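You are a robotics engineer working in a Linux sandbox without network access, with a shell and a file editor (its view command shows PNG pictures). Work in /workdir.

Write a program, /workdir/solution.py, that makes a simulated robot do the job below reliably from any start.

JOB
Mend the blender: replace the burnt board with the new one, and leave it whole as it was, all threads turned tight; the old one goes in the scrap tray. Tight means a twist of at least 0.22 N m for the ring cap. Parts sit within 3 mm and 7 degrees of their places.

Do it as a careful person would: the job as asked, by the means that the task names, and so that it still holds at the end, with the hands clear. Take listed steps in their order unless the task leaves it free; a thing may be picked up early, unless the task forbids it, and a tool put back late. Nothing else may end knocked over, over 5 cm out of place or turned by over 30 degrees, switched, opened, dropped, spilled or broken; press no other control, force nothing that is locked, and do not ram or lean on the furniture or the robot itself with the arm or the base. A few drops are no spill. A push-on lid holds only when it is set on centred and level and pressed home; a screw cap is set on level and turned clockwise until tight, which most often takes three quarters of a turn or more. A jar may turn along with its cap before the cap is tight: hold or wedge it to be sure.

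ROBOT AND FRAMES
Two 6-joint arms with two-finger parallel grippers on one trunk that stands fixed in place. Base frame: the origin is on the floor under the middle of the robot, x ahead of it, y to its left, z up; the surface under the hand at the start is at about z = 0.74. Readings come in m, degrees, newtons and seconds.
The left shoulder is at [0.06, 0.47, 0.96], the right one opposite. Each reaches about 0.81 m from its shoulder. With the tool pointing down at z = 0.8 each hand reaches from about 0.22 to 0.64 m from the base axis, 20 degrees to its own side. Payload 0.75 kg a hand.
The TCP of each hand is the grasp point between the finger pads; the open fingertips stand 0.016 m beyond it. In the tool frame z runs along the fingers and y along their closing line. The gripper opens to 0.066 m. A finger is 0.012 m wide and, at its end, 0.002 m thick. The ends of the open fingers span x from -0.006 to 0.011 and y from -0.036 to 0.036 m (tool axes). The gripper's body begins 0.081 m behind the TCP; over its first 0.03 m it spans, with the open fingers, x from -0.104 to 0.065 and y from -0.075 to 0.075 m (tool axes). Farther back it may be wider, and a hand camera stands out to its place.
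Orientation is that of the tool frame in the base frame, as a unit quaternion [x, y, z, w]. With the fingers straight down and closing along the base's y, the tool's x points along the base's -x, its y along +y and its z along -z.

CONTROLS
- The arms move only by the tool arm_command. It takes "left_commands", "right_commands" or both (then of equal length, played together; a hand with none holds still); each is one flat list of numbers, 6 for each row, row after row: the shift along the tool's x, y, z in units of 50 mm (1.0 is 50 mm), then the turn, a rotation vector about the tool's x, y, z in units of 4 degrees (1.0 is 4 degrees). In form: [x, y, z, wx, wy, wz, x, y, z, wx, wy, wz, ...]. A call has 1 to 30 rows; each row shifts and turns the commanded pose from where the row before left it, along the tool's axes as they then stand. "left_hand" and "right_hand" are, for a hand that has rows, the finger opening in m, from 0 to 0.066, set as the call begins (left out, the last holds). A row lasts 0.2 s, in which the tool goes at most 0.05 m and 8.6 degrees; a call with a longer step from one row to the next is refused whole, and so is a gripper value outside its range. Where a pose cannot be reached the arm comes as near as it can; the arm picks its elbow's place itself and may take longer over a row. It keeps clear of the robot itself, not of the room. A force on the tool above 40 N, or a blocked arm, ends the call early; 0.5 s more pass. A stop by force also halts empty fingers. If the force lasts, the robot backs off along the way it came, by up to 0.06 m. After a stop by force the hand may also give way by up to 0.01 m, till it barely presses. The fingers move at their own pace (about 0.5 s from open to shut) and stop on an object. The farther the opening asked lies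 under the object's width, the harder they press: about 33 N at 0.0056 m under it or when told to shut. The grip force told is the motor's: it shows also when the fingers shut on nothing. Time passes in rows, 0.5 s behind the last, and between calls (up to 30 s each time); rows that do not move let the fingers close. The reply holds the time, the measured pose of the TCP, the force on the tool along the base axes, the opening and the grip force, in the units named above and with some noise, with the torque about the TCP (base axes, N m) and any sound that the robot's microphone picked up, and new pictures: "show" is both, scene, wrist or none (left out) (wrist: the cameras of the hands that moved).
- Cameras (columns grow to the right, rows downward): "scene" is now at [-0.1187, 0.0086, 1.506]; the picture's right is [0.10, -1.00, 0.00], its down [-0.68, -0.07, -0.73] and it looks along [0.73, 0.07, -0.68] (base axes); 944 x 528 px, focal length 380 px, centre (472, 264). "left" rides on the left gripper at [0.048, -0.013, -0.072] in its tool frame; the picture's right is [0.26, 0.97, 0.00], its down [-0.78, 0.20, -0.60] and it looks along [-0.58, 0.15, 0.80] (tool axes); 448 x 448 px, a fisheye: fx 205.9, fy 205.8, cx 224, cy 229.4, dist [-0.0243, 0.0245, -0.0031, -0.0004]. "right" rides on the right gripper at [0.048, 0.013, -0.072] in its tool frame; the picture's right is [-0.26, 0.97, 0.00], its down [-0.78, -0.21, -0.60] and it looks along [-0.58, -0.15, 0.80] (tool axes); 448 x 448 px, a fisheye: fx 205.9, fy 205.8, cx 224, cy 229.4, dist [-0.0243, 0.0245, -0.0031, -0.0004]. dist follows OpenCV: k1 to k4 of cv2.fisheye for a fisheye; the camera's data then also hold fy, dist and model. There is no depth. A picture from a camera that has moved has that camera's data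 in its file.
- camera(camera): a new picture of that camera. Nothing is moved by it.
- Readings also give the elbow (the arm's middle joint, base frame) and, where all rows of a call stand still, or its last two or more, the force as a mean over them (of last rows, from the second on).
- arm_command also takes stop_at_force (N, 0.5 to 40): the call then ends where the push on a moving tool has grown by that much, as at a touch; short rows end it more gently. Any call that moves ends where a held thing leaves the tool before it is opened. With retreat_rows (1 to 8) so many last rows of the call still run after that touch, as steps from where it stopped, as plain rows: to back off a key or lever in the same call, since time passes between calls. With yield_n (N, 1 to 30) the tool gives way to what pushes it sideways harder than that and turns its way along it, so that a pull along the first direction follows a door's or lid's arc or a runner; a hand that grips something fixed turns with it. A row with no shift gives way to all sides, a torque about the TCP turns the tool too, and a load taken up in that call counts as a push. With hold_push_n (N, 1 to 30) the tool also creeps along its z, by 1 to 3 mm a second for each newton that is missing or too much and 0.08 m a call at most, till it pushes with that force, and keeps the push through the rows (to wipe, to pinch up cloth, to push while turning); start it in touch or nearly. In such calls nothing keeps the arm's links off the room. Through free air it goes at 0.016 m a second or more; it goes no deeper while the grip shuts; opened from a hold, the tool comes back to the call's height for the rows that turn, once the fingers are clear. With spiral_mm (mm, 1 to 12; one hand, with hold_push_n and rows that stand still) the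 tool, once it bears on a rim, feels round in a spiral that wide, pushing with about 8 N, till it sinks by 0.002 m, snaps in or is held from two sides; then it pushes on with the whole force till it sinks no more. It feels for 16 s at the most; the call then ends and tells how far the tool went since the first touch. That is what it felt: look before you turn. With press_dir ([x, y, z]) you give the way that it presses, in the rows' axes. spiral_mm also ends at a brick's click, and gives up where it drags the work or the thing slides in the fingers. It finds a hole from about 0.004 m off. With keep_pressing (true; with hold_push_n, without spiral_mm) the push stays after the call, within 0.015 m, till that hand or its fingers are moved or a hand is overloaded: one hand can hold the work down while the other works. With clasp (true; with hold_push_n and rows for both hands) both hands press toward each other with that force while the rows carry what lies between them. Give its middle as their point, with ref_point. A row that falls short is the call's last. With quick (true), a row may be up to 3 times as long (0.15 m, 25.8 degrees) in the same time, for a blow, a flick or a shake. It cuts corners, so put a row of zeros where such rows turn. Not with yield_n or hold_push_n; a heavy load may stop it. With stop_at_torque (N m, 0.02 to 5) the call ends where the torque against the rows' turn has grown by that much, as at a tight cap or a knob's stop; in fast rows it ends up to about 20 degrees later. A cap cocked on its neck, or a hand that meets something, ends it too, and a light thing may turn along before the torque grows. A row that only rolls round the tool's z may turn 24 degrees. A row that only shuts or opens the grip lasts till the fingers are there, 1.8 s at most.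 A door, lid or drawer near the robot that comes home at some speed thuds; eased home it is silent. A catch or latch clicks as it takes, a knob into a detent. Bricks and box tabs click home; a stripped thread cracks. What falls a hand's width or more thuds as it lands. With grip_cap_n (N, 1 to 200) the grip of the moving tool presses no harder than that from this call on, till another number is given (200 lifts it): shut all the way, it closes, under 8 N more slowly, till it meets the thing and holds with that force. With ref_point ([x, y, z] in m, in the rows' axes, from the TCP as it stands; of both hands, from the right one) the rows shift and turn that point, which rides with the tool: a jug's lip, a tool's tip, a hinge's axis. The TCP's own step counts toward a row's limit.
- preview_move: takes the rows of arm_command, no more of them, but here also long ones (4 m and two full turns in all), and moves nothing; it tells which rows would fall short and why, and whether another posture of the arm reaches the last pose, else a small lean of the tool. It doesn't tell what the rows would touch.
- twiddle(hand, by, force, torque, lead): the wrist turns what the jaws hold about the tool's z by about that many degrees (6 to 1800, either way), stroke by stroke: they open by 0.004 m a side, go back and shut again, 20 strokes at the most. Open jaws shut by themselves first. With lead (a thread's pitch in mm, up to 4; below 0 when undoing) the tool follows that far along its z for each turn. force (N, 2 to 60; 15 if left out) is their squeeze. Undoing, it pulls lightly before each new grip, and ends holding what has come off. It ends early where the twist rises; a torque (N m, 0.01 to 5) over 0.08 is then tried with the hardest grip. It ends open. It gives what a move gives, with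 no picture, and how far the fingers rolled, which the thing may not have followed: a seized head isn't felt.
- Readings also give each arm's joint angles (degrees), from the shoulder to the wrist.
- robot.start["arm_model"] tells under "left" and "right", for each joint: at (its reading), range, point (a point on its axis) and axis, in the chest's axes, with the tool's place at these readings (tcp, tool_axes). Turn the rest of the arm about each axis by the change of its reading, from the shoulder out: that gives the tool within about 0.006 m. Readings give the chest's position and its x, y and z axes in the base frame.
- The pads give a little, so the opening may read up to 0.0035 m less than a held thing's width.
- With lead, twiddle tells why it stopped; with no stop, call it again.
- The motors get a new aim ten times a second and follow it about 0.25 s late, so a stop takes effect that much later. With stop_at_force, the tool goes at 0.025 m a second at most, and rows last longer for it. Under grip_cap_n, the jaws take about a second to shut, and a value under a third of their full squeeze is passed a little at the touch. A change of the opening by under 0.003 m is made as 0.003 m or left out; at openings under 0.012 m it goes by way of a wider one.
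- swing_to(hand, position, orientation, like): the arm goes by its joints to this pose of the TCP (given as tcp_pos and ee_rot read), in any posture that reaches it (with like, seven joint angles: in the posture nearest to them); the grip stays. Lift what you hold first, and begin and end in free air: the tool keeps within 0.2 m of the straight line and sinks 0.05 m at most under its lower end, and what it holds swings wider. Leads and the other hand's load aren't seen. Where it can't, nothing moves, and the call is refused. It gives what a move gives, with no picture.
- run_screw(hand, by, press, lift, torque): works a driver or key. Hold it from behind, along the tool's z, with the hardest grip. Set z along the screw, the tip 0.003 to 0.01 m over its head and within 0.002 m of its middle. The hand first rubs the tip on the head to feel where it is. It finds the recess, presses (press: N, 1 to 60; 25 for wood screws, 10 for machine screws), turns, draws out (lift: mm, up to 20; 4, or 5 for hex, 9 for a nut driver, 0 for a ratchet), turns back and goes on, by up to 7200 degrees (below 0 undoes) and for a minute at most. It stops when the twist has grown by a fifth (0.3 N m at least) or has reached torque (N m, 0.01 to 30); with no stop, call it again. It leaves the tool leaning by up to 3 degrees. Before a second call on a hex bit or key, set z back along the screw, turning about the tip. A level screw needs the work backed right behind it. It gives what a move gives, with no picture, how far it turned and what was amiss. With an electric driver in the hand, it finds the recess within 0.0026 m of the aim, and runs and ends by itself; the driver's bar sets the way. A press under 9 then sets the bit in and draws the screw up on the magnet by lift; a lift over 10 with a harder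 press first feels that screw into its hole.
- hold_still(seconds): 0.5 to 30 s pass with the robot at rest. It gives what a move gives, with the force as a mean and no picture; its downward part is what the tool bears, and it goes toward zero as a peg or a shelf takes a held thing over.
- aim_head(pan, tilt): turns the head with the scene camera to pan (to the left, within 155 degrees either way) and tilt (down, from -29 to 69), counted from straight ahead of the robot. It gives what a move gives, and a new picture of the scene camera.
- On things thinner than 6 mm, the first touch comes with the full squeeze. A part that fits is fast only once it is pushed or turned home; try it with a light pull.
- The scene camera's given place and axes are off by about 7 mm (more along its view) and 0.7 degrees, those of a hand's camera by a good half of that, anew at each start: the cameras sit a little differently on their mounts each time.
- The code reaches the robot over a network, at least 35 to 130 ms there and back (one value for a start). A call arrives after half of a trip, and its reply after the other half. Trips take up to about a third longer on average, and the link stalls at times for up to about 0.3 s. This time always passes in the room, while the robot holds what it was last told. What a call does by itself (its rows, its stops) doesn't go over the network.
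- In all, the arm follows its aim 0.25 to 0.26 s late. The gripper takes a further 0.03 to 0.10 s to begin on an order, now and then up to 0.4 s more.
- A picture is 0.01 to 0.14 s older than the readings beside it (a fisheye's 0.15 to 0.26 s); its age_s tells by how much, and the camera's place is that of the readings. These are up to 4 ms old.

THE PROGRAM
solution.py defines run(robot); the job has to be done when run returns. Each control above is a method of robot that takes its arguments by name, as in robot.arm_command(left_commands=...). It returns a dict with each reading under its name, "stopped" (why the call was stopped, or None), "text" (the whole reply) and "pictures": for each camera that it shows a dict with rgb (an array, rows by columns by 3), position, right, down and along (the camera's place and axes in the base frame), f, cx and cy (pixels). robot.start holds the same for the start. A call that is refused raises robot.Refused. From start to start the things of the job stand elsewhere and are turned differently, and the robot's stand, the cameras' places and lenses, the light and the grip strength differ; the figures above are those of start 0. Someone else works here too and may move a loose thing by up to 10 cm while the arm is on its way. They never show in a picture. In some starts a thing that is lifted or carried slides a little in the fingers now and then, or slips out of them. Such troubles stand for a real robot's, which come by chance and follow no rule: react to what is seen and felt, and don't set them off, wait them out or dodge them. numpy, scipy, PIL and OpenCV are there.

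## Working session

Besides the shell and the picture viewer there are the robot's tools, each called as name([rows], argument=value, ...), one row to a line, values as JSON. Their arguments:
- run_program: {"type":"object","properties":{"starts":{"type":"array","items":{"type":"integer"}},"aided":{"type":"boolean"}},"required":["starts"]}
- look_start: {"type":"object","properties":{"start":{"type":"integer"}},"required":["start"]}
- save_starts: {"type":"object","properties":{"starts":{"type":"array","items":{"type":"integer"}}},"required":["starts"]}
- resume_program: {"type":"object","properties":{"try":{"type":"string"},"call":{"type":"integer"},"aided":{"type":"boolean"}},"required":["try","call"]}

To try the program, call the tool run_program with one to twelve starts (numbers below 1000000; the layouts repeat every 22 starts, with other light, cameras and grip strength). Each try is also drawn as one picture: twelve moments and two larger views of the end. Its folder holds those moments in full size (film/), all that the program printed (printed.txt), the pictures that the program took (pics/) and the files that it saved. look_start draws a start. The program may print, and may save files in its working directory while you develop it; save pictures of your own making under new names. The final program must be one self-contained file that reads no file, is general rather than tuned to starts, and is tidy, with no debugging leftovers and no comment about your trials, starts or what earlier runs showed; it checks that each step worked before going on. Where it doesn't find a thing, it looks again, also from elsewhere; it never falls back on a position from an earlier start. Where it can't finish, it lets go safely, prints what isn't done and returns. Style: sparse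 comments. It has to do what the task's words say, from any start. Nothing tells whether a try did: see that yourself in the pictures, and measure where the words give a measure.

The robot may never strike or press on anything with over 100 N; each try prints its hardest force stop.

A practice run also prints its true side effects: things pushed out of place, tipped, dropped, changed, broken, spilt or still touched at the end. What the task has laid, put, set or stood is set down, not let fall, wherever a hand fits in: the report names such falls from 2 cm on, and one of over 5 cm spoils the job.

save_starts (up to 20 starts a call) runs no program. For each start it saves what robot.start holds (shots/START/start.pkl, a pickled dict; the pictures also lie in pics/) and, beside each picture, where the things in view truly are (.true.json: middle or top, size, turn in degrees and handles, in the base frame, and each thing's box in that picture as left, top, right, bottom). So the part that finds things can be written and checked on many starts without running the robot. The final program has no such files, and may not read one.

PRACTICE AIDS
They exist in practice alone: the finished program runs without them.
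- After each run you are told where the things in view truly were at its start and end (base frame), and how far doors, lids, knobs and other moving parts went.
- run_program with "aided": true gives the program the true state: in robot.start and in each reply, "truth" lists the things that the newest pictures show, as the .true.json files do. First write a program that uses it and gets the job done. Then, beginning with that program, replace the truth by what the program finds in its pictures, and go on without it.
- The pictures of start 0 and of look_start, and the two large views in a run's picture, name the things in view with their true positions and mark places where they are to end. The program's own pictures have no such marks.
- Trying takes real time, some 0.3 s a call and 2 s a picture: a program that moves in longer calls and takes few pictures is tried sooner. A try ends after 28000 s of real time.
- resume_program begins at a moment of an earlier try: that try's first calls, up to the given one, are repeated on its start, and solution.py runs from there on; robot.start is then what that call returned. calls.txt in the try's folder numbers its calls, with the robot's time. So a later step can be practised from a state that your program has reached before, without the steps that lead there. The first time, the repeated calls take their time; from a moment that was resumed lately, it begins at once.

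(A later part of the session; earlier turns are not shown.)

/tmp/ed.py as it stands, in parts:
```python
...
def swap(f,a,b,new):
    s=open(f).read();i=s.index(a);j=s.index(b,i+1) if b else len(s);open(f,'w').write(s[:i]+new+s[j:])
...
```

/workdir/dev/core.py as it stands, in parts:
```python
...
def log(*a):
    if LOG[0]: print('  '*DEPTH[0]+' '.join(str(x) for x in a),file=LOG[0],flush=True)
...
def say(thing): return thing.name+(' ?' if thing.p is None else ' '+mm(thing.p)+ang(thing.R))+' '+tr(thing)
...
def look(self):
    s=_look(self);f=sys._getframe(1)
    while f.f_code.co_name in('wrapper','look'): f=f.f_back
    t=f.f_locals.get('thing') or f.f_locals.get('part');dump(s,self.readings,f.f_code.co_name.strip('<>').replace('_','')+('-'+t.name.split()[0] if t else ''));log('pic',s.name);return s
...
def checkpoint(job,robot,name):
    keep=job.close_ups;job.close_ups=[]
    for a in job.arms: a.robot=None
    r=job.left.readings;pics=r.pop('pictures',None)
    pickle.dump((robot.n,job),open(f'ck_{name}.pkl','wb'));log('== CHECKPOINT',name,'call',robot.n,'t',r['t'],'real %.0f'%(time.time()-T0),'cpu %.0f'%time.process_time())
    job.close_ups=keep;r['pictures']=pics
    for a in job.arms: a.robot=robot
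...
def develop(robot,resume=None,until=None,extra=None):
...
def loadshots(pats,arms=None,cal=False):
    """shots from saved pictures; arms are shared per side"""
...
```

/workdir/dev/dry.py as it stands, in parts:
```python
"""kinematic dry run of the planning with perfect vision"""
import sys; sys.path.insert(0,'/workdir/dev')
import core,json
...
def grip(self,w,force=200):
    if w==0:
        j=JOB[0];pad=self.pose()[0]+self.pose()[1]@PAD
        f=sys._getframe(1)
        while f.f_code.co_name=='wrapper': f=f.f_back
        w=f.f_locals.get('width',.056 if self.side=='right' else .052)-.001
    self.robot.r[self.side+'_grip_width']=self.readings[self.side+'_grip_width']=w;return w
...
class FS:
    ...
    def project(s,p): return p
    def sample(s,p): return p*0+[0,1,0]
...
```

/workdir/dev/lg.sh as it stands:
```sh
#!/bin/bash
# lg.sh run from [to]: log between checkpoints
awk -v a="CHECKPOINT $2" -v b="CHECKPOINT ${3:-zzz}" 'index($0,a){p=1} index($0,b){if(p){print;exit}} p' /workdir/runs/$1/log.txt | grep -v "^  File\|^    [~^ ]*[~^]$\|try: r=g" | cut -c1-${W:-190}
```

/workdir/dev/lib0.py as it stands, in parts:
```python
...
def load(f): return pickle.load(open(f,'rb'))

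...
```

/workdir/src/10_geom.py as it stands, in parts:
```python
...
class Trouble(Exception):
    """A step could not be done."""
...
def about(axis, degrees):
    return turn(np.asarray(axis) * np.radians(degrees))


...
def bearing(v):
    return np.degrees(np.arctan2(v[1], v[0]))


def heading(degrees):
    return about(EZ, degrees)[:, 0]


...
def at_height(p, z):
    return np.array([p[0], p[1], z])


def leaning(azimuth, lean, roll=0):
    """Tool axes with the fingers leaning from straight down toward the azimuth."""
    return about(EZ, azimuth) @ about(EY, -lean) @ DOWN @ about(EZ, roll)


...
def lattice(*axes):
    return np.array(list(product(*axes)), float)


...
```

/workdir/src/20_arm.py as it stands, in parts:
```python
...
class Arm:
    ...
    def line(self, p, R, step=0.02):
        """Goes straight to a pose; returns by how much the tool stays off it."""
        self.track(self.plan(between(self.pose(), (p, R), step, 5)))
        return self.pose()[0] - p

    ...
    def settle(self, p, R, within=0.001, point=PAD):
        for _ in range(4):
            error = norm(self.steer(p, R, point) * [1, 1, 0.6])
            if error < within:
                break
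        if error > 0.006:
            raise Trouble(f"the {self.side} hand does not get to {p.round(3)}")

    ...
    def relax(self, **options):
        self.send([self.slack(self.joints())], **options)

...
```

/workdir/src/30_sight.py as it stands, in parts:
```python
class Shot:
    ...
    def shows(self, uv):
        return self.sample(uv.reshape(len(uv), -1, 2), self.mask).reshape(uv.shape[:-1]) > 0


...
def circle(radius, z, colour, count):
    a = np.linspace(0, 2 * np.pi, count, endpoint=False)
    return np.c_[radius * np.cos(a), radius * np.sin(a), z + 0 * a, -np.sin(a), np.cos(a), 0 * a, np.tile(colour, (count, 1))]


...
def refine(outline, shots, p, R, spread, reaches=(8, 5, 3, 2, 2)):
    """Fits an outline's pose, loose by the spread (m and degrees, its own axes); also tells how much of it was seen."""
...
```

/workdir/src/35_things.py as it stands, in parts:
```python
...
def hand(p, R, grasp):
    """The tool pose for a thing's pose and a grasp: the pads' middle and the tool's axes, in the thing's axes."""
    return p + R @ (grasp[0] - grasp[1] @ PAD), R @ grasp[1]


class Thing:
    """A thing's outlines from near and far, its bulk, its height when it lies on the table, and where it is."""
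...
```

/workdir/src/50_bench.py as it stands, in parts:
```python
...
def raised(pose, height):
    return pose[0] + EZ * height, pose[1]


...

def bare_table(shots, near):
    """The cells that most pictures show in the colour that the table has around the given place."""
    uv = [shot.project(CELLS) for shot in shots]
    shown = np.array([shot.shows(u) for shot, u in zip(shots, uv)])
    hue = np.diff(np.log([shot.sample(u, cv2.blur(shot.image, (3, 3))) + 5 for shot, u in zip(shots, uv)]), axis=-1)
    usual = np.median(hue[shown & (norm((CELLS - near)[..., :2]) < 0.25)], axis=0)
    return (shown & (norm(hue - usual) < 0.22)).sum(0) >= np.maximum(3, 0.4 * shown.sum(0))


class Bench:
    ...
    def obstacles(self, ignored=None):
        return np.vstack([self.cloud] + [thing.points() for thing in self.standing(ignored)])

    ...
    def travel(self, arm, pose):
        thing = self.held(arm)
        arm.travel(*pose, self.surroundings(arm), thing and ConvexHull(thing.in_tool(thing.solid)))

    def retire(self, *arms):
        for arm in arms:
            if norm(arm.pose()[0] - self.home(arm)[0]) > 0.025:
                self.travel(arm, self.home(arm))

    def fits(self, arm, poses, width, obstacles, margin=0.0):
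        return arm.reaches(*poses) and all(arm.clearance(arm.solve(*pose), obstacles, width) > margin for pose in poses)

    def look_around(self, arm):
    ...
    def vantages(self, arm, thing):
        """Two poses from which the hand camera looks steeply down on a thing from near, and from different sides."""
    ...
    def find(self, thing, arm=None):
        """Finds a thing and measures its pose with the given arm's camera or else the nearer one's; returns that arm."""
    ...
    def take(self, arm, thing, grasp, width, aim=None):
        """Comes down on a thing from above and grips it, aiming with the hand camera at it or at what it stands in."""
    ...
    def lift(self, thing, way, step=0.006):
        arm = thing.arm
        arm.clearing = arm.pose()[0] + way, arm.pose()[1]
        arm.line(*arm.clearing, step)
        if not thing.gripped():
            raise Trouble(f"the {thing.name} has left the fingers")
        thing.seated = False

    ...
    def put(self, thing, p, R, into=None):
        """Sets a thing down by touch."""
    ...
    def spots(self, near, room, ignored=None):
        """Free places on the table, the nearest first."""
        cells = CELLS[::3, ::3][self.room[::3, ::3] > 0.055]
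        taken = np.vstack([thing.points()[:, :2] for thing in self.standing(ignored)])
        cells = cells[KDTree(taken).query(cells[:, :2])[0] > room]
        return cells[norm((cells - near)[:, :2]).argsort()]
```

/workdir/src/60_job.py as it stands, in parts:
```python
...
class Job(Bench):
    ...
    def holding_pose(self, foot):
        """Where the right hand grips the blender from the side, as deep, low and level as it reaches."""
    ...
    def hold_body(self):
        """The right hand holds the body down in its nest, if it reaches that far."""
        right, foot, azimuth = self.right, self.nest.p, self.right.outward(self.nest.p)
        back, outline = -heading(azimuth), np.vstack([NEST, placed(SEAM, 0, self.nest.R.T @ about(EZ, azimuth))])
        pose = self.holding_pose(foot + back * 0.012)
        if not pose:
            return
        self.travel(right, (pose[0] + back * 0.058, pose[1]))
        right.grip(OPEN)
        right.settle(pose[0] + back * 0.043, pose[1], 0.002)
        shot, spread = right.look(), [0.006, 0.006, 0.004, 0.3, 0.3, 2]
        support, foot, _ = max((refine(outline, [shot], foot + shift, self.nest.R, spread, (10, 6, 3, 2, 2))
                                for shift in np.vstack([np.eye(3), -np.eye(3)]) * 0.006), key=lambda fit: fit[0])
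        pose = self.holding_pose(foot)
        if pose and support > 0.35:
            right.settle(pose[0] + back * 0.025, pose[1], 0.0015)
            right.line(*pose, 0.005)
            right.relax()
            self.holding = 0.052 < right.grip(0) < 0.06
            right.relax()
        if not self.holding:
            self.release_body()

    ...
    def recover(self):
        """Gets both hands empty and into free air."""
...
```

```bash
cd /workdir && F='pic\|search\|inspect\|^    [a-z]*[.(]\|^    raise\|Traceback'; W=170 dev/lg.sh 066_start14 remove_ring remove_shell | grep -v "$F" | grep -B12 -A8 "^!! stopped"; echo; W=170 dev/lg.sh 066_start15 scrap_burnt fit_board | grep -v "$F\|refine" | grep -B7 -A9 "^core.Trouble"; echo;  W=170 dev/lg.sh 066_start39 remove_burnt scrap_burnt | grep -v "$F\|refine" | grep -B9 -A14 "^core.Trouble"; echo; W=170 dev/lg.sh 066_start29 stand_board remove_knob | grep -v "pic\|search\|refine" | grep -B5 -A14 "refused"
```

```text
  grip -> r (0,) 0.0289 27.1N
take -> None burnt board (312.1 4.3 742.9)[yaw -80.4 z [ -2.8   0.7 -87.1]] TRUE [0.309, 0.008, 0.745] yaw 9.0 tilt 90 z [0.74, 0.75]
line -> r (310.7 15.8 798.5) err (-0.2 -1.0 -2.0) F [-0.3, -0.1, -5.3] Tz 0.03
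put burnt board grasp (-15.9 -0.4 -3.6)
  travel -> r (455.4 -188.7 804.9) err (2.4 2.1 11.8) q [37. 37. 83. -3. 61. -0.]
  check_hold burnt board grasp (-15.9 -0.4 -3.6)
    shot = self.check_hold(thing)
core.Trouble: the burnt board has left the fingers

grip -> l (0.066,) 0.0660 0.0N
line -> l (330.5 542.5 1080.0) err (0.3 0.3 -0.5) F [6.2, 1.1, 2.3] Tz -0.05
grip -> r (0.0408,) 0.0408 0.0N
line -> r (455.4 -188.7 804.9) err (-0.2 0.3 0.7) F [1.5, 0.9, 2.3] Tz -0.01
find scrap tray
    travel -> r (466.2 -203.2 844.3) err (-0.4 0.7 -8.4) q [30. 31. 92. 13. 52. 68.]
    grip -> r (0.066,) 0.0660 0.0N
    travel -> r (463.0 -177.4 847.5) err (1.4 -0.0 9.3) q [ 37.  35.  77.  -2.  68. -85.]

line -> l (337.5 125.2 951.5) err (0.2 0.3 -0.8) F [4.5, -9.1, -3.1] Tz -0.24
put burnt board grasp (-14.5 -0.3 -1.5)
  travel -> l (276.0 63.7 794.7) err (2.8 -5.0 10.7) q [ 56.  24. 120.  84.  17.  88.]
  check_hold burnt board grasp (-14.5 -0.3 -1.5)
  check_hold ->  burnt board (283.0 35.2 796.4)[yaw -79.9 z [ -1.2  -0.6 -88.7]] TRUE [0.259, 0.029, 0.799] yaw 9.0 tilt 86 z [0.792, 0.807] grasp (-14.0 -0.2 -1.6)
  line -> l (276.0 63.6 765.4) err (7.8 -0.3 4.4) F [5.3, -2.4, 4.4] Tz -0.19
  line -> l (276.0 63.6 765.4) err (6.8 1.0 3.2) F [11.0, -4.5, 3.7] Tz -0.29
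  line -> l (276.0 63.6 765.4) err (6.9 1.1 3.1) F [13.3, -2.6, 7.7] Tz -0.58
  line -> l (276.0 63.6 765.4) err (6.7 1.5 2.5) F [16.6, -4.2, 1.1] Tz -0.84
core.Trouble: the left hand does not get to [0.276 0.064 0.765]

line -> l (276.0 63.7 794.7) err (-12.4 -1.6 -6.9) F [2.2, -2.1, -4.9] Tz -0.16
grip -> r (0.066,) 0.0655 0.1N
line -> r (330.5 -542.5 1080.0) err (-0.2 -1.1 0.7) F [7.6, -2.1, 5.8] Tz -0.04
put burnt board grasp (-14.0 -0.2 -1.6)
  travel -> l (284.3 453.5 794.4) err (9.5 -0.7 4.8) q [-21.  16. 138.  42.  58.  34.]
  check_hold burnt board grasp (-14.0 -0.2 -1.6)
  check_hold ->  burnt board (288.8 430.0 790.1)[yaw -103.1 z [ -1.9  -1.  -87.9]] TRUE [0.273, 0.422, 0.796] yaw -15.0 tilt 85 z [0.789, 0.804] grasp (-14.0 -0.1 -1.5)
  line -> l (284.2 453.5 765.2) err (2.5 1.2 0.7) F [3.5, 0.5, 4.0] Tz -0.12
  lower (284.2 453.5 749.2)
    line -> l (284.2 453.5 762.8) err (2.1 1.1 0.7) F [3.3, 1.7, 3.9] Tz -0.09
    line -> l (284.2 453.5 759.8) err (-0.3 0.3 0.2) F [-0.2, 0.9, 5.0] Tz -0.07
    line -> l (284.1 453.5 756.9) err (0.1 0.2 0.1) F [2.4, 0.7, 3.7] Tz -0.05
    line -> l (284.1 453.5 753.9) err (-0.7 0.1 0.4) F [0.1, 0.4, 4.8] Tz -0.09

    line -> l (530.4 173.4 759.5) err (-0.1 0.1 0.6) F [-6.3, 2.7, 3.4] Tz 0.08
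  lower -> (0.9)
  grip -> l (0,) 0.0289 24.1N
take -> None new board (530.5 152.8 749.7)[yaw -90.0 z [-2.7  0.7 87.2]] TRUE [0.533, 0.157, 0.744] yaw -180.0 tilt 86 z [0.738, 0.751]
line -> l (529.7 172.8 800.8) err (-2.0 0.1 -3.0) F [9.9, -3.9, -6.5] Tz 0.17
!! refused swing_to it found no way there; nothing moved
Traceback (most recent call last):
Refused: it found no way there; nothing moved

grip -> r (0.066,) 0.0661 0.0N
line -> r (330.5 -542.5 1080.0) err (1.2 -0.2 0.7) F [8.3, -2.5, 4.8] Tz 0.01
put new board grasp (-10.5 -0.7 3.5)
  travel -> l (312.8 449.6 803.7) err (5.4 1.0 5.1) q [-19.  16. 134.  37.  54.  30.]
  check_hold new board grasp (-10.5 -0.7 3.5)
  check_hold ->  new board (315.2 432.0 797.6)[yaw -100.2 z [-0.7  2.7 87.3]] TRUE [0.318, 0.434, 0.794] yaw 170.0 tilt 84 z [0.786, 0.801] grasp (-9.6 0.2 3.9)
  line -> l (313.6 448.0 775.7) err (2.4 0.9 1.7) F [2.2, 0.8, 4.2] Tz -0.07
  lower (313.6 448.0 759.7)
    line -> l (313.6 448.0 774.3) err (0.8 1.1 -0.2) F [-0.2, -0.5, 2.4] Tz 0.03
    line -> l (313.5 448.0 771.1) err (0.2 0.5 0.0) F [0.3, 1.0, 3.7] Tz -0.04
    line -> l (313.5 448.0 768.1) err (-0.3 0.2 -0.0) F [0.5, 1.3, 3.3] Tz -0.07
    line -> l (313.5 448.0 765.1) err (-1.2 0.1 0.9) F [-1.5, -1.1, 4.5] Tz -0.10
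```

```bash
cd /workdir && F='pic\|search\|inspect\|^    [a-z]*[.(]\|^    raise\|Traceback'; W=170 dev/lg.sh 066_start14 remove_ring remove_shell | grep -v "$F" | grep -B12 -A14 "!! stopped"; python - <<'EOF'
import sys; sys.path.insert(0,'dev')
from core import *
ims=[]
fs=sorted(glob.glob('runs/066_start11/p*right_holdbody.pkl'))[:1]+sorted(glob.glob('runs/066_start13/p*right_holdbody.pkl'))[:1]
for f in fs: ims.append(pickle.load(open(f,'rb'))['pic']['rgb'][...,::-1])
fs=sorted(glob.glob('runs/066_start11/p*inspect-shell.pkl'));print(fs[:8])
for f in fs[4:8]: ims.append(pickle.load(open(f,'rb'))['pic']['rgb'][...,::-1])
cv2.imwrite('/tmp/a.png',np.vstack([np.hstack(ims[:3]),np.hstack(ims[3:])]))
EOF
for d in runs/06[46]_*; do echo $d $(W=170 dev/lg.sh $(basename $d) remove_knob remove_ring | grep "^refine\|grip -> r (0,)" | awk '/^refine/{if($2>m)m=$2;n++; if(n%6==0){printf "%s ",m;m=0}} /grip/{printf "held %s ",$5}'); done
```

```text
line -> l (465.5 119.4 964.1) err (-1.0 0.5 -2.3) F [3.2, -1.2, 0.0] Tz -0.03
line -> l (465.5 119.4 964.1) err (-1.2 0.6 -1.6) F [-9.0, 8.2, -1.7] Tz 0.01
line -> l (465.5 119.4 964.1) err (-0.7 0.4 -0.2) F [-10.6, 7.8, -3.0] Tz 0.03
grip -> l (0,) 0.0490 33.6N
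pull_off ring cap grasp (-0.8 0.0 -2.3)
  line -> l (464.5 119.7 965.4) err (0.0 0.0 0.0) F [2.1, -2.3, 0.6] Tz -0.02
  line -> l (464.5 119.7 980.4) err (0.5 0.4 2.8) F [0.0, -0.2, -4.9] Tz -0.01
  line -> l (464.5 119.7 980.4) err (1.0 0.3 -1.3) F [1.9, -2.2, 3.7] Tz 0.02
  pull 66.36250000000001 13.928906249999994
  line -> l (466.2 120.4 1004.6) err (0.8 -0.4 -0.2) F [-11.0, 10.0, -5.6] Tz 0.02
pull_off -> True ring cap (463.4 121.2 955.9)[yaw -40.9 z [-0.1 -0.  89.9]] TRUE [0.473, 0.121, 0.99] yaw 79.0 tilt 0 z [0.984, 0.996] grasp (-0.8 0.0 -2.3)
put ring cap grasp (-0.8 0.0 -2.3)
  !! stopped stopped in row 15 (left hand): the held thing left the tool; the commanded pose is now the measured one
    return self.park(ring)
    return self.put(part, p, self.radial(p))
core.Trouble: left arm: stopped in row 15 (left hand): the held thing left the tool; the commanded pose is now the measured one

grip -> l (0.016,) 0.0160 0.0N
grip -> r (0.066,) 0.0660 0.1N
line -> r (330.5 -542.5 1080.0) err (0.4 -0.2 0.6) F [8.6, -0.8, 4.4] Tz 0.01
find ring cap
    travel -> l (570.7 457.5 818.8) err (3.5 -0.9 3.9) q [-3. 35. 86. 16. 47. 73.]
    grip -> l (0.066,) 0.0656 0.1N
    travel -> l (582.1 434.1 822.0) err (3.0 1.1 9.7) q [  4.  42.  70.   0.  64. -80.]
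    refine 0.14 moved (1.7 -0.3 -1.5) [-0. -0.  0.]
    travel -> l (578.4 411.3 818.8) err (-1.3 -0.5 -9.3) q [ 2. 39. 82. 16. 49. 74.]
    grip -> l (0.066,) 0.0656 0.0N
['runs/066_start11/p065_left_inspect-shell.pkl', 'runs/066_start11/p066_left_inspect-shell.pkl', 'runs/066_start11/p119_left_inspect-shell.pkl', 'runs/066_start11/p120_left_inspect-shell.pkl', 'runs/066_start11/p122_left_inspect-shell.pkl', 'runs/066_start11/p123_left_inspect-shell.pkl', 'runs/066_start11/p124_left_inspect-shell.pkl', 'runs/066_start11/p125_left_inspect-shell.pkl']
runs/064_start0 0.38 held 0.0553
runs/064_start10 0.54 held 0.0552
runs/064_start2 0.43 held 0.0551
runs/064_start5 0.52 held 0.0551
runs/064_start6 0.44 held 0.0552
runs/064_start8 0.41 held 0.0556
runs/066_start11 0.29 0.32 0.32 0.30
runs/066_start13 0.49 held 0.0553
runs/066_start14 0.43 held 0.0551
runs/066_start15 0.55 held 0.0554
runs/066_start16 0.50 held 0.0556
runs/066_start18 0.50 held 0.0552
runs/066_start23 0.47 held 0.0552
runs/066_start25 0.37 held 0.0554
runs/066_start29 0.49 held 0.0555
runs/066_start31 0.43 held 0.0552
runs/066_start34 0.37 held 0.0542
runs/066_start39 0.44 held 0.0555
```

View /tmp/a.png

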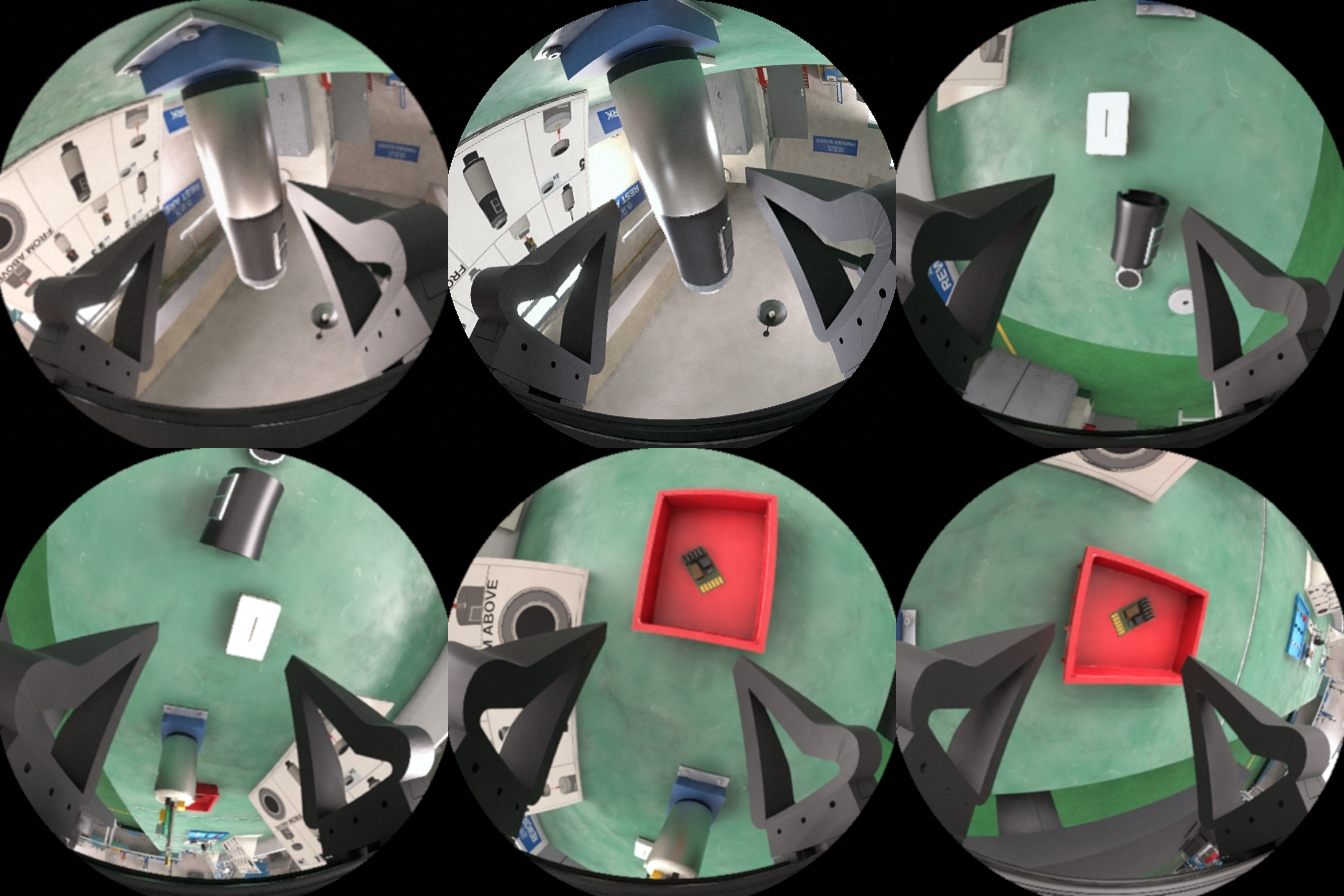

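```bash
cd /workdir && F='pic\|search\|inspect\|^    [a-z]*[.(]\|^    raise\|Traceback\|refine'; W=170 dev/lg.sh 066_start14 fit_shell fit_ring | grep -v "$F" | grep -A16 "^seat"; W=170 dev/lg.sh 066_start14 remove_ring remove_shell | grep "inspect ->" ; for d in runs/06[46]_*; do echo $d $(W=170 dev/lg.sh $(basename $d) remove_knob remove_ring | grep "^refine" | head -6 | sort -k2 -r | head -3 | cut -c8-38 ); done; python - <<'EOF'
import sys; sys.path.insert(0,'dev')
from core import *
ims=[]
fs=sorted(glob.glob('runs/066_start39/p*checkhold-burnt.pkl'))[:1]+sorted(glob.glob('runs/066_start14/p*inspect-ring.pkl'))[2:6:2]
for f in fs: ims.append(pickle.load(open(f,'rb'))['pic']['rgb'][...,::-1])
a=cv2.imread(sorted(glob.glob('runs/066_start39/film/*'))[0])
cv2.imwrite('/tmp/a.png',np.vstack([np.hstack(ims[:3]),cv2.resize(a,(1344,840))[100:700]]))
EOF
```

```text
seat shell grasp (-0.1 -0.0 -13.6)
  line -> l (462.9 120.3 950.7) err (-0.7 0.2 -2.6) F [-8.3, 7.2, -1.8] Tz -0.03
  line -> l (463.1 120.1 950.6) err (-1.0 0.7 -1.4) F [-7.4, 6.8, -2.4] Tz 0.02
  line -> l (463.2 120.1 950.6) err (0.2 -0.6 -0.6) F [-6.0, 6.9, -0.5] Tz -0.01
  lower (462.9 120.3 938.7)
    line -> l (463.4 119.9 947.0) err (-1.2 -0.0 0.3) F [-8.8, 7.2, -2.4] Tz -0.02
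    line -> l (463.7 119.7 944.0) err (1.4 -0.0 1.9) F [-3.1, 1.6, 1.9] Tz 0.02
    line -> l (463.9 119.4 941.0) err (0.2 -0.5 3.6) F [-3.6, 3.3, 2.9] Tz -0.03
    line -> l (463.4 119.8 938.0) err (2.3 -1.4 6.2) F [-3.4, 2.8, 9.7] Tz -0.03
  lower -> (5.5)
  line -> l (462.9 120.3 956.7) err (0.1 1.0 0.3) F [1.1, -0.7, -5.9] Tz -0.01
  check_hold shell grasp (-0.1 -0.0 -13.6)
  check_hold ->  shell (463.8 121.1 957.9)[yaw -40.7 z [-0.5  0.1 89.5]] TRUE [0.47, 0.121, 0.92] yaw -79.0 tilt 2 z [0.881, 0.959] grasp (-1.4 -0.1 -12.9)
  line -> l (461.3 121.7 951.4) err (-0.4 0.3 0.4) F [10.2, -8.7, -0.4] Tz 0.01
  lower (461.3 121.7 939.4)
    line -> l (460.9 122.0 948.8) err (-0.6 0.0 -0.1) F [9.7, -7.5, -0.2] Tz -0.01
    line -> l (460.7 122.2 945.7) err (0.6 -1.3 0.5) F [10.0, -8.2, 1.1] Tz -0.02
--
seat -> None shell (463.8 121.1 957.9)[yaw -40.7 z [-0.5  0.1 89.5]] TRUE [0.472, 0.118, 0.906] yaw -79.0 tilt 3 z [0.867, 0.945] grasp (-1.4 -0.1 -12.9)
let_go shell grasp (-1.4 -0.1 -12.9)
  grip -> l (0.066,) 0.0660 0.1N
let_go -> None shell (462.0 121.0 940.3)[yaw -40.9 z [ 0.  0. 90.]] TRUE [0.467, 0.12, 0.905] yaw -79.0 tilt 4 z [0.865, 0.946]
find shell
    travel -> l (464.4 142.5 1007.1) err (-1.2 -0.8 -3.9) q [35. 26. 65. 13. 77. 82.]
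    grip -> l (0.066,) 0.0660 0.0N
    travel -> l (459.1 117.0 1010.3) err (-0.2 1.4 10.3) q [ 41.  39.  39.   0.  99. -80.]
find -> <core.Arm object at 0x7f22eb9d5160> shell (456.5 121.4 941.3)[yaw -40.9 z [ 0.1  0.1 89.8]] TRUE [0.467, 0.12, 0.905] yaw -79.0 tilt 4 z [0.865, 0.946]
sits shell (-5.6 0.4 1.1)
take shell (456.5 121.4 941.3)[yaw -41.3 z [ 0.  0. 90.]] TRUE [0.467, 0.12, 0.905] yaw -79.0 tilt 4 z [0.865, 0.946]
  travel -> l (459.2 119.1 980.8) err (0.4 -0.3 -10.3) q [41. 39. 48.  1. 91.  4.]
  grip -> l (0.066,) 0.0660 0.0N
  line -> l (459.4 118.8 972.8) err (-0.1 0.2 3.1) F [-6.9, 8.0, -4.3] Tz 0.00
  glance shell (456.5 121.4 941.3)[yaw -41.3 z [ 0.  0. 90.]] TRUE [0.467, 0.12, 0.905] yaw -79.0 tilt 4 z [0.865, 0.946]
  glance -> None shell (456.9 121.8 942.4)[yaw -41.3 z [ 0.3  0.1 89.7]] TRUE [0.467, 0.12, 0.905] yaw -79.0 tilt 4 z [0.865, 0.946]
  line -> l (459.6 119.4 959.9) err (-0.3 0.3 -0.6) F [12.5, -11.6, 1.7] Tz 0.04
  inspect -> True ring cap (463.1 120.9 951.9)[yaw 0.3 z [-0.1 -0.1 89.9]] TRUE [0.47, 0.12, 0.947] yaw -90.0 tilt 0 z [0.941, 0.953]
  inspect -> False ring cap (581.9 439.1 752.0)[yaw -3.2 z [ 0.  -0.2 89.8]] TRUE [0.597, 0.389, 0.746] yaw 113.0 tilt 0 z [0.74, 0.752]
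  inspect -> True ring cap (588.2 391.0 751.1)[yaw -3.2 z [-0.1 -0.2 89.8]] TRUE [0.597, 0.389, 0.746] yaw 113.0 tilt 0 z [0.74, 0.752]
runs/064_start0 0.38 moved (-7.4 0.0 1.9) [ 0. 0.38 moved (-1.5 -5.9 1.8) [0. 0.38 moved (-1.4 0.0 -4.1) [-0.
runs/064_start10 0.54 moved (5.1 -0.1 0.4) [-0.1 0.54 moved (-6.9 -0.2 0.4) [-0. 0.54 moved (-0.9 5.8 0.4) [-0.1
runs/064_start2 0.43 moved (-7.4 0.1 1.7) [-0. 0.42 moved (4.4 0.1 1.6) [-0. 0.42 moved (-1.6 6.0 1.5) [-0.
runs/064_start5 0.52 moved (-1.5 5.2 1.2) [-0.1 0.51 moved (-7.5 -0.8 1.2) [-0. 0.51 moved (-1.6 -0.7 -4.7) [-0
runs/064_start6 0.44 moved (-1.6 5.3 1.0) [0.1 0.43 moved (4.3 -0.5 1.0) [0. 0.43 moved (-7.7 -0.6 1.0) [0.1
runs/064_start8 0.41 moved (4.2 0.1 1.2) [-0. - 0.41 moved (-1.8 6.1 1.2) [-0. 0.40 moved (-7.7 0.2 1.2) [-0.1
runs/066_start11 0.29 moved (-12.0 1.6 2.3) [-0. 0.28 moved (0.5 -2.4 0.2) [ 0.1 0.25 moved (-2.0 3.3 0.9) [ 0.
runs/066_start13 0.49 moved (4.9 -0.5 -0.3) [-0. 0.49 moved (-7.1 -0.5 -0.3) [-0 0.49 moved (-1.2 -0.4 -6.3) [-0
runs/066_start14 0.43 moved (-0.2 0.1 -6.2) [-0. 0.41 moved (-6.3 0.1 -0.3) [-0. 0.41 moved (-0.3 -5.9 -0.3) [-0
runs/066_start15 0.55 moved (5.3 -0.9 0.9) [0.1 0.55 moved (-6.7 -0.9 0.9) [0.1 0.55 moved (-0.7 5.1 0.9) [0.
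runs/066_start16 0.50 moved (3.5 2.0 -1.5) [-0. 0.50 moved (-8.4 2.0 -1.5) [-0. 0.50 moved (-2.5 8.0 -1.5) [-0.
runs/066_start18 0.50 moved (-1.3 7.0 1.0) [0.1 0.49 moved (4.7 1.0 1.0) [0.2 0 0.49 moved (-7.2 1.0 1.0) [0.2
runs/066_start23 0.47 moved (-0.4 1.7 -5.9) [0.2 0.46 moved (5.6 1.7 0.1) [0.2 0 0.46 moved (-0.3 7.3 -0.0) [0.1
runs/066_start25 0.37 moved (0.1 4.5 1.6) [ 0. 0.36 moved (6.0 -1.1 1.7) [ 0. 0.36 moved (0.3 -7.0 1.7) [ 0.
runs/066_start29 0.49 moved (5.9 -0.2 -1.1) [0. 0.49 moved (-6.1 -0.3 -1.1) [-0 0.49 moved (-0.1 5.7 -1.1) [-0.
runs/066_start31 0.43 moved (-7.4 -0.2 0.7) [0. 0.42 moved (-1.4 -0.2 -5.3) [0. 0.42 moved (-1.3 5.8 0.7) [0.
runs/066_start34 0.37 moved (-1.0 1.7 -2.0) [-0. 0.31 moved (-6.6 0.4 3.3) [-0.1 0.25 moved (6.2 0.6 0.2) [-0.1
runs/066_start39 0.44 moved (4.5 0.8 -0.0) [-0. 0.44 moved (-1.5 6.8 -0.0) [-0. 0.44 moved (-1.5 -5.2 -0.0) [-0
```

View /tmp/a.png

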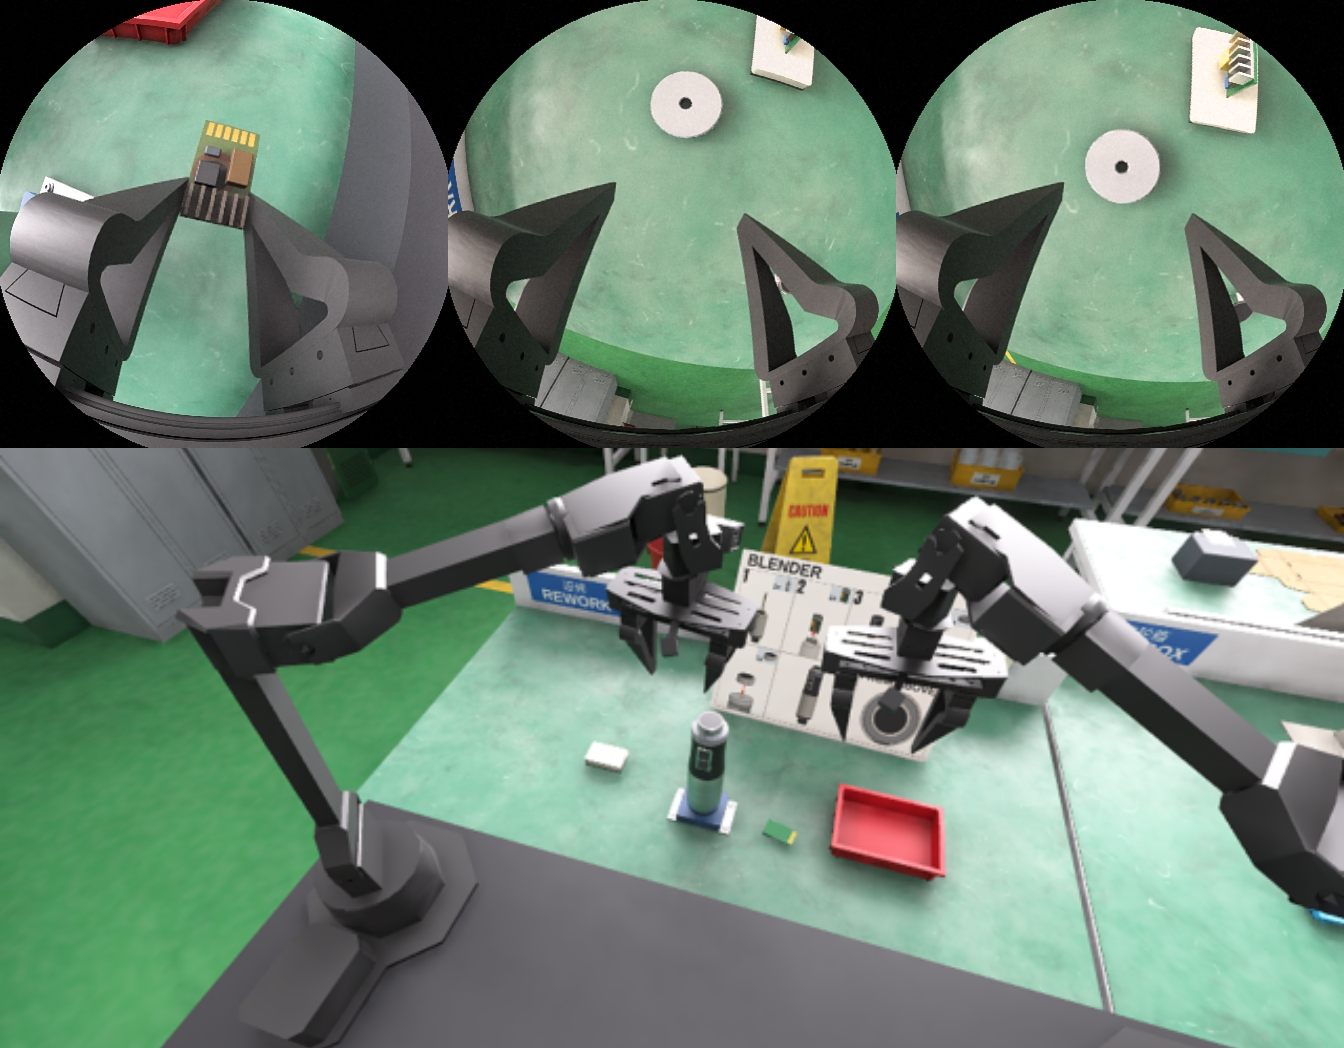

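```bash
cd /workdir && cat > /tmp/t.py <<'EOF'
import sys; sys.path.insert(0,'dev')
from core import *
S=loadshots('runs/064_start6/p0[012]*lookaround*.pkl',cal=False)
last={}
for s in loadshots(['runs/064_start6/p03*.pkl','runs/064_start6/p06*.pkl'],cal=True): last[s.arm.side]=s.arm
for s in S: s.arm=last.get(s.arm.side,s.arm)
best=[]
ys=np.linspace(-.35,.35,60)
for x in np.arange(.1,.26,.004):
    for z in np.arange(.74,.92,.004):
        P=np.c_[0*ys+x,ys,0*ys+z];tot=0
        for s in S:
            a,b=s.project(P+[.004,0,0]),s.project(P-[.004,0,0]);ok=s.shows(a[None])[0]&s.shows(b[None])[0]
            tot+=(np.tanh(((s.sample(a[None])-s.sample(b[None]))[0]@GREEN)/15)*ok).sum()
        best.append((tot,x,z))
best.sort(reverse=True);print(np.round(best[:6],3))
_,x,z=best[0];ims=[]
ys=np.linspace(-.8,.8,81)
for s in S:
    P=np.c_[0*ys+x,ys,0*ys+z];uv=s.project(P);im=s.lens['rgb'][...,::-1].copy()
    for u,y in zip(uv,ys): cv2.circle(im,tuple(np.int32(u)),2 if round(y*50)%10 else 4,(255,0,255),-1)
    ims.append((s.shows(uv[None]).sum(),im))
ims=[i for _,i in sorted(ims,key=lambda t:-t[0])[:6]]
cv2.imwrite('/tmp/a.png',np.vstack([np.hstack(ims[:3]),np.hstack(ims[3:])]))
EOF
python /tmp/t.py
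```

```text
[[320.137   0.172   0.764]
 [317.464   0.176   0.772]
 [315.374   0.168   0.76 ]
 [313.795   0.172   0.768]
 [305.79    0.164   0.752]
 [305.513   0.18    0.78 ]]
```

View /tmp/a.png

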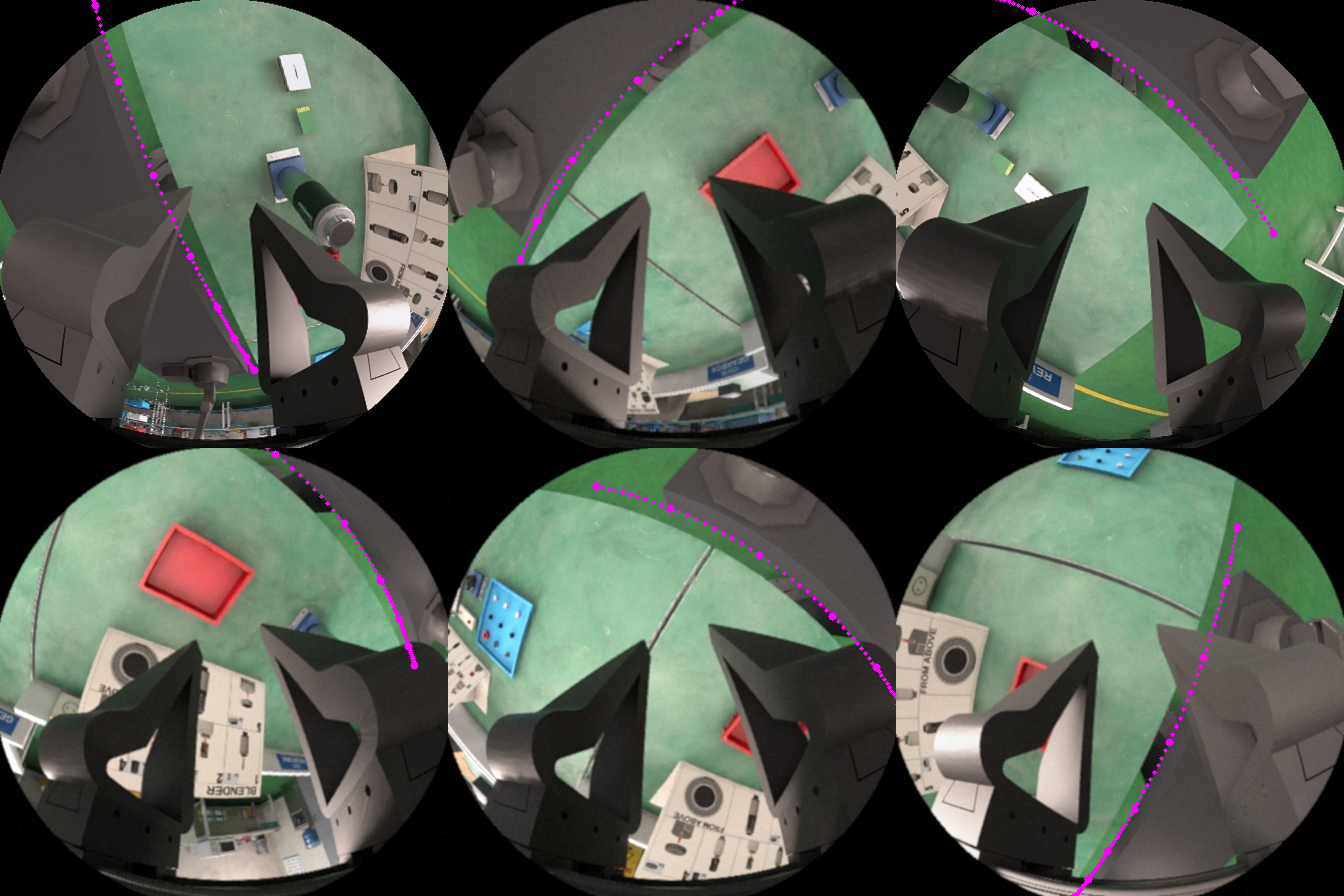

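```bash
cd /workdir
cat > /tmp/e.py <<'EOF'
import sys; sys.path.insert(0,'dev'); from ed import *
sub(B,'''

def bare_table''','''
PLATFORM = lattice([0.17], np.arange(-0.6, 0.61, 0.025), (0.78, 0.82), [0.04])


def bare_table''')
sub(B,'np.vstack([self.cloud] + [thing','np.vstack([self.cloud, PLATFORM] + [thing')
swap(J,'        support, foot, _ = max(','        if not self.holding:','''        support, seen, _ = max((refine(outline, [shot], foot + shift, self.nest.R, spread, (10, 6, 3, 2, 2))
                                for shift in np.vstack([np.eye(3), -np.eye(3)]) * 0.006), key=lambda fit: fit[0])
        pose = self.holding_pose(seen if support > 0.35 else foot) or pose
        right.settle(pose[0] + back * 0.025, pose[1], 0.0015)
        right.line(*pose, 0.005)
        right.relax()
        self.holding = 0.052 < right.grip(0) < 0.06
        right.relax()
''')
EOF
python /tmp/e.py; sed -n '/^CELL =/,/^def bare/p' src/50_bench.py
cat > solution.py <<'EOF'
import sys; sys.path.insert(0,'/workdir/dev')
from core import *
def tip(self,part,yaws,point,width):
    left=self.left
    for lean,yaw,roll in product((38,46,30,22),yaws,(0,180)):
        grasp=point,part.R.T@leaning(yaw+180,lean,roll)
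        if self.fits(left,[hand(part.p,part.R,grasp),raised(hand(part.p,part.R,grasp),.045)],OPEN,self.obstacles(part)):
            tipped=about(heading(yaw-90),90)@part.R
            for spot,turned in product(self.spots(self.nest.p+[0,.4,0],.075,part)[:20],range(0,360,30)):
                R=about(EZ,turned)@tipped;p=at_height(spot,TABLE-(part.solid@R[2]).min());pose=hand(p,R,grasp)
                if self.fits(left,[pose,raised(pose,.045)],OPEN,self.obstacles(part)):
                    log('tip',lean,yaw,roll,turned)
                    self.take(left,part,grasp,width);self.lift(part,EZ*.05);self.put(part,p,R);return
    raise Trouble('no plan')
def views(job,part):
    top=part.p;part.p=part.p-part.R[:,2]*(part.rest-TABLE)/2+EZ*.01
    for pose in job.vantages(job.left,part): job.travel(job.left,pose);job.left.grip(OPEN);job.left.look();log(say(part))
    part.p=top
def extra(job,robot):
    Job.glance=lambda *a,**k:None;Thing.measure_held=lambda *a:None
    for part,w in((job.knob,.038),(job.ring,.052),(job.shell,.053)):
        try:
            job.find(part,job.left);h=part.rest-TABLE;d=.004+(h>.05)*.009
            tip(job,part,range(0,360,30),-EZ*d,w);views(job,part)
            tip(job,part,[bearing(-part.R[:,2])],-EZ*(h-d),w+.002*(h>.05));views(job,part)
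        except Trouble as e: print(part.name,e);log(traceback.format_exc());job.recover()
    job.retire(job.left);job.look_around(job.left);checkpoint(job,robot,'flipped')
def run(robot): develop(robot,until='fit_shell',extra=extra)
EOF
```

```text
CELL = 0.01
CELLS = np.stack(np.meshgrid(np.arange(0.1, 0.8, CELL), np.arange(-0.5, 0.8, CELL), [TABLE], indexing="ij"), -1)[:, :, 0]
CEILING = lattice(np.arange(0.25, 0.9, 0.03), np.arange(-0.6, 0.7, 0.03), [0.98], [0])

PLATFORM = lattice([0.17], np.arange(-0.6, 0.61, 0.025), (0.78, 0.82), [0.04])


def bare_table(shots, near):
```

resume_program(try="064_start6", call=591, aided=true)

```text
start 6: the program ran to its end; ended at 1739 s after 264 calls; force stops 0; side effects: none; picture: runs/067_start6/film.png
truly, at the start (base frame, m): new board middle [0.481, 0.225, 0.744], turned 4.0 degrees; handle shell middle [0.42, 0.12, 0.903], turned -90.0 degrees; ring cap middle [0.42, 0.12, 0.947], turned -90.0 degrees; top knob middle [0.42, 0.12, 0.96], turned -90.0 degrees; scrap tray top [0.46, -0.18, 0.744], turned -90.0 degrees; blender body middle [0.42, 0.12, 0.854], turned -90.0 degrees; scrap tray middle [0.46, -0.18, 0.757], turned -90.0 degrees; board block middle [0.48, 0.32, 0.748], turned -90.0 degrees
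truly, at the end (base frame, m): 
resuming ('065_start6', 'fit_shell')
knob no plan
shell no plan
DONE 1738.9 855 34
```

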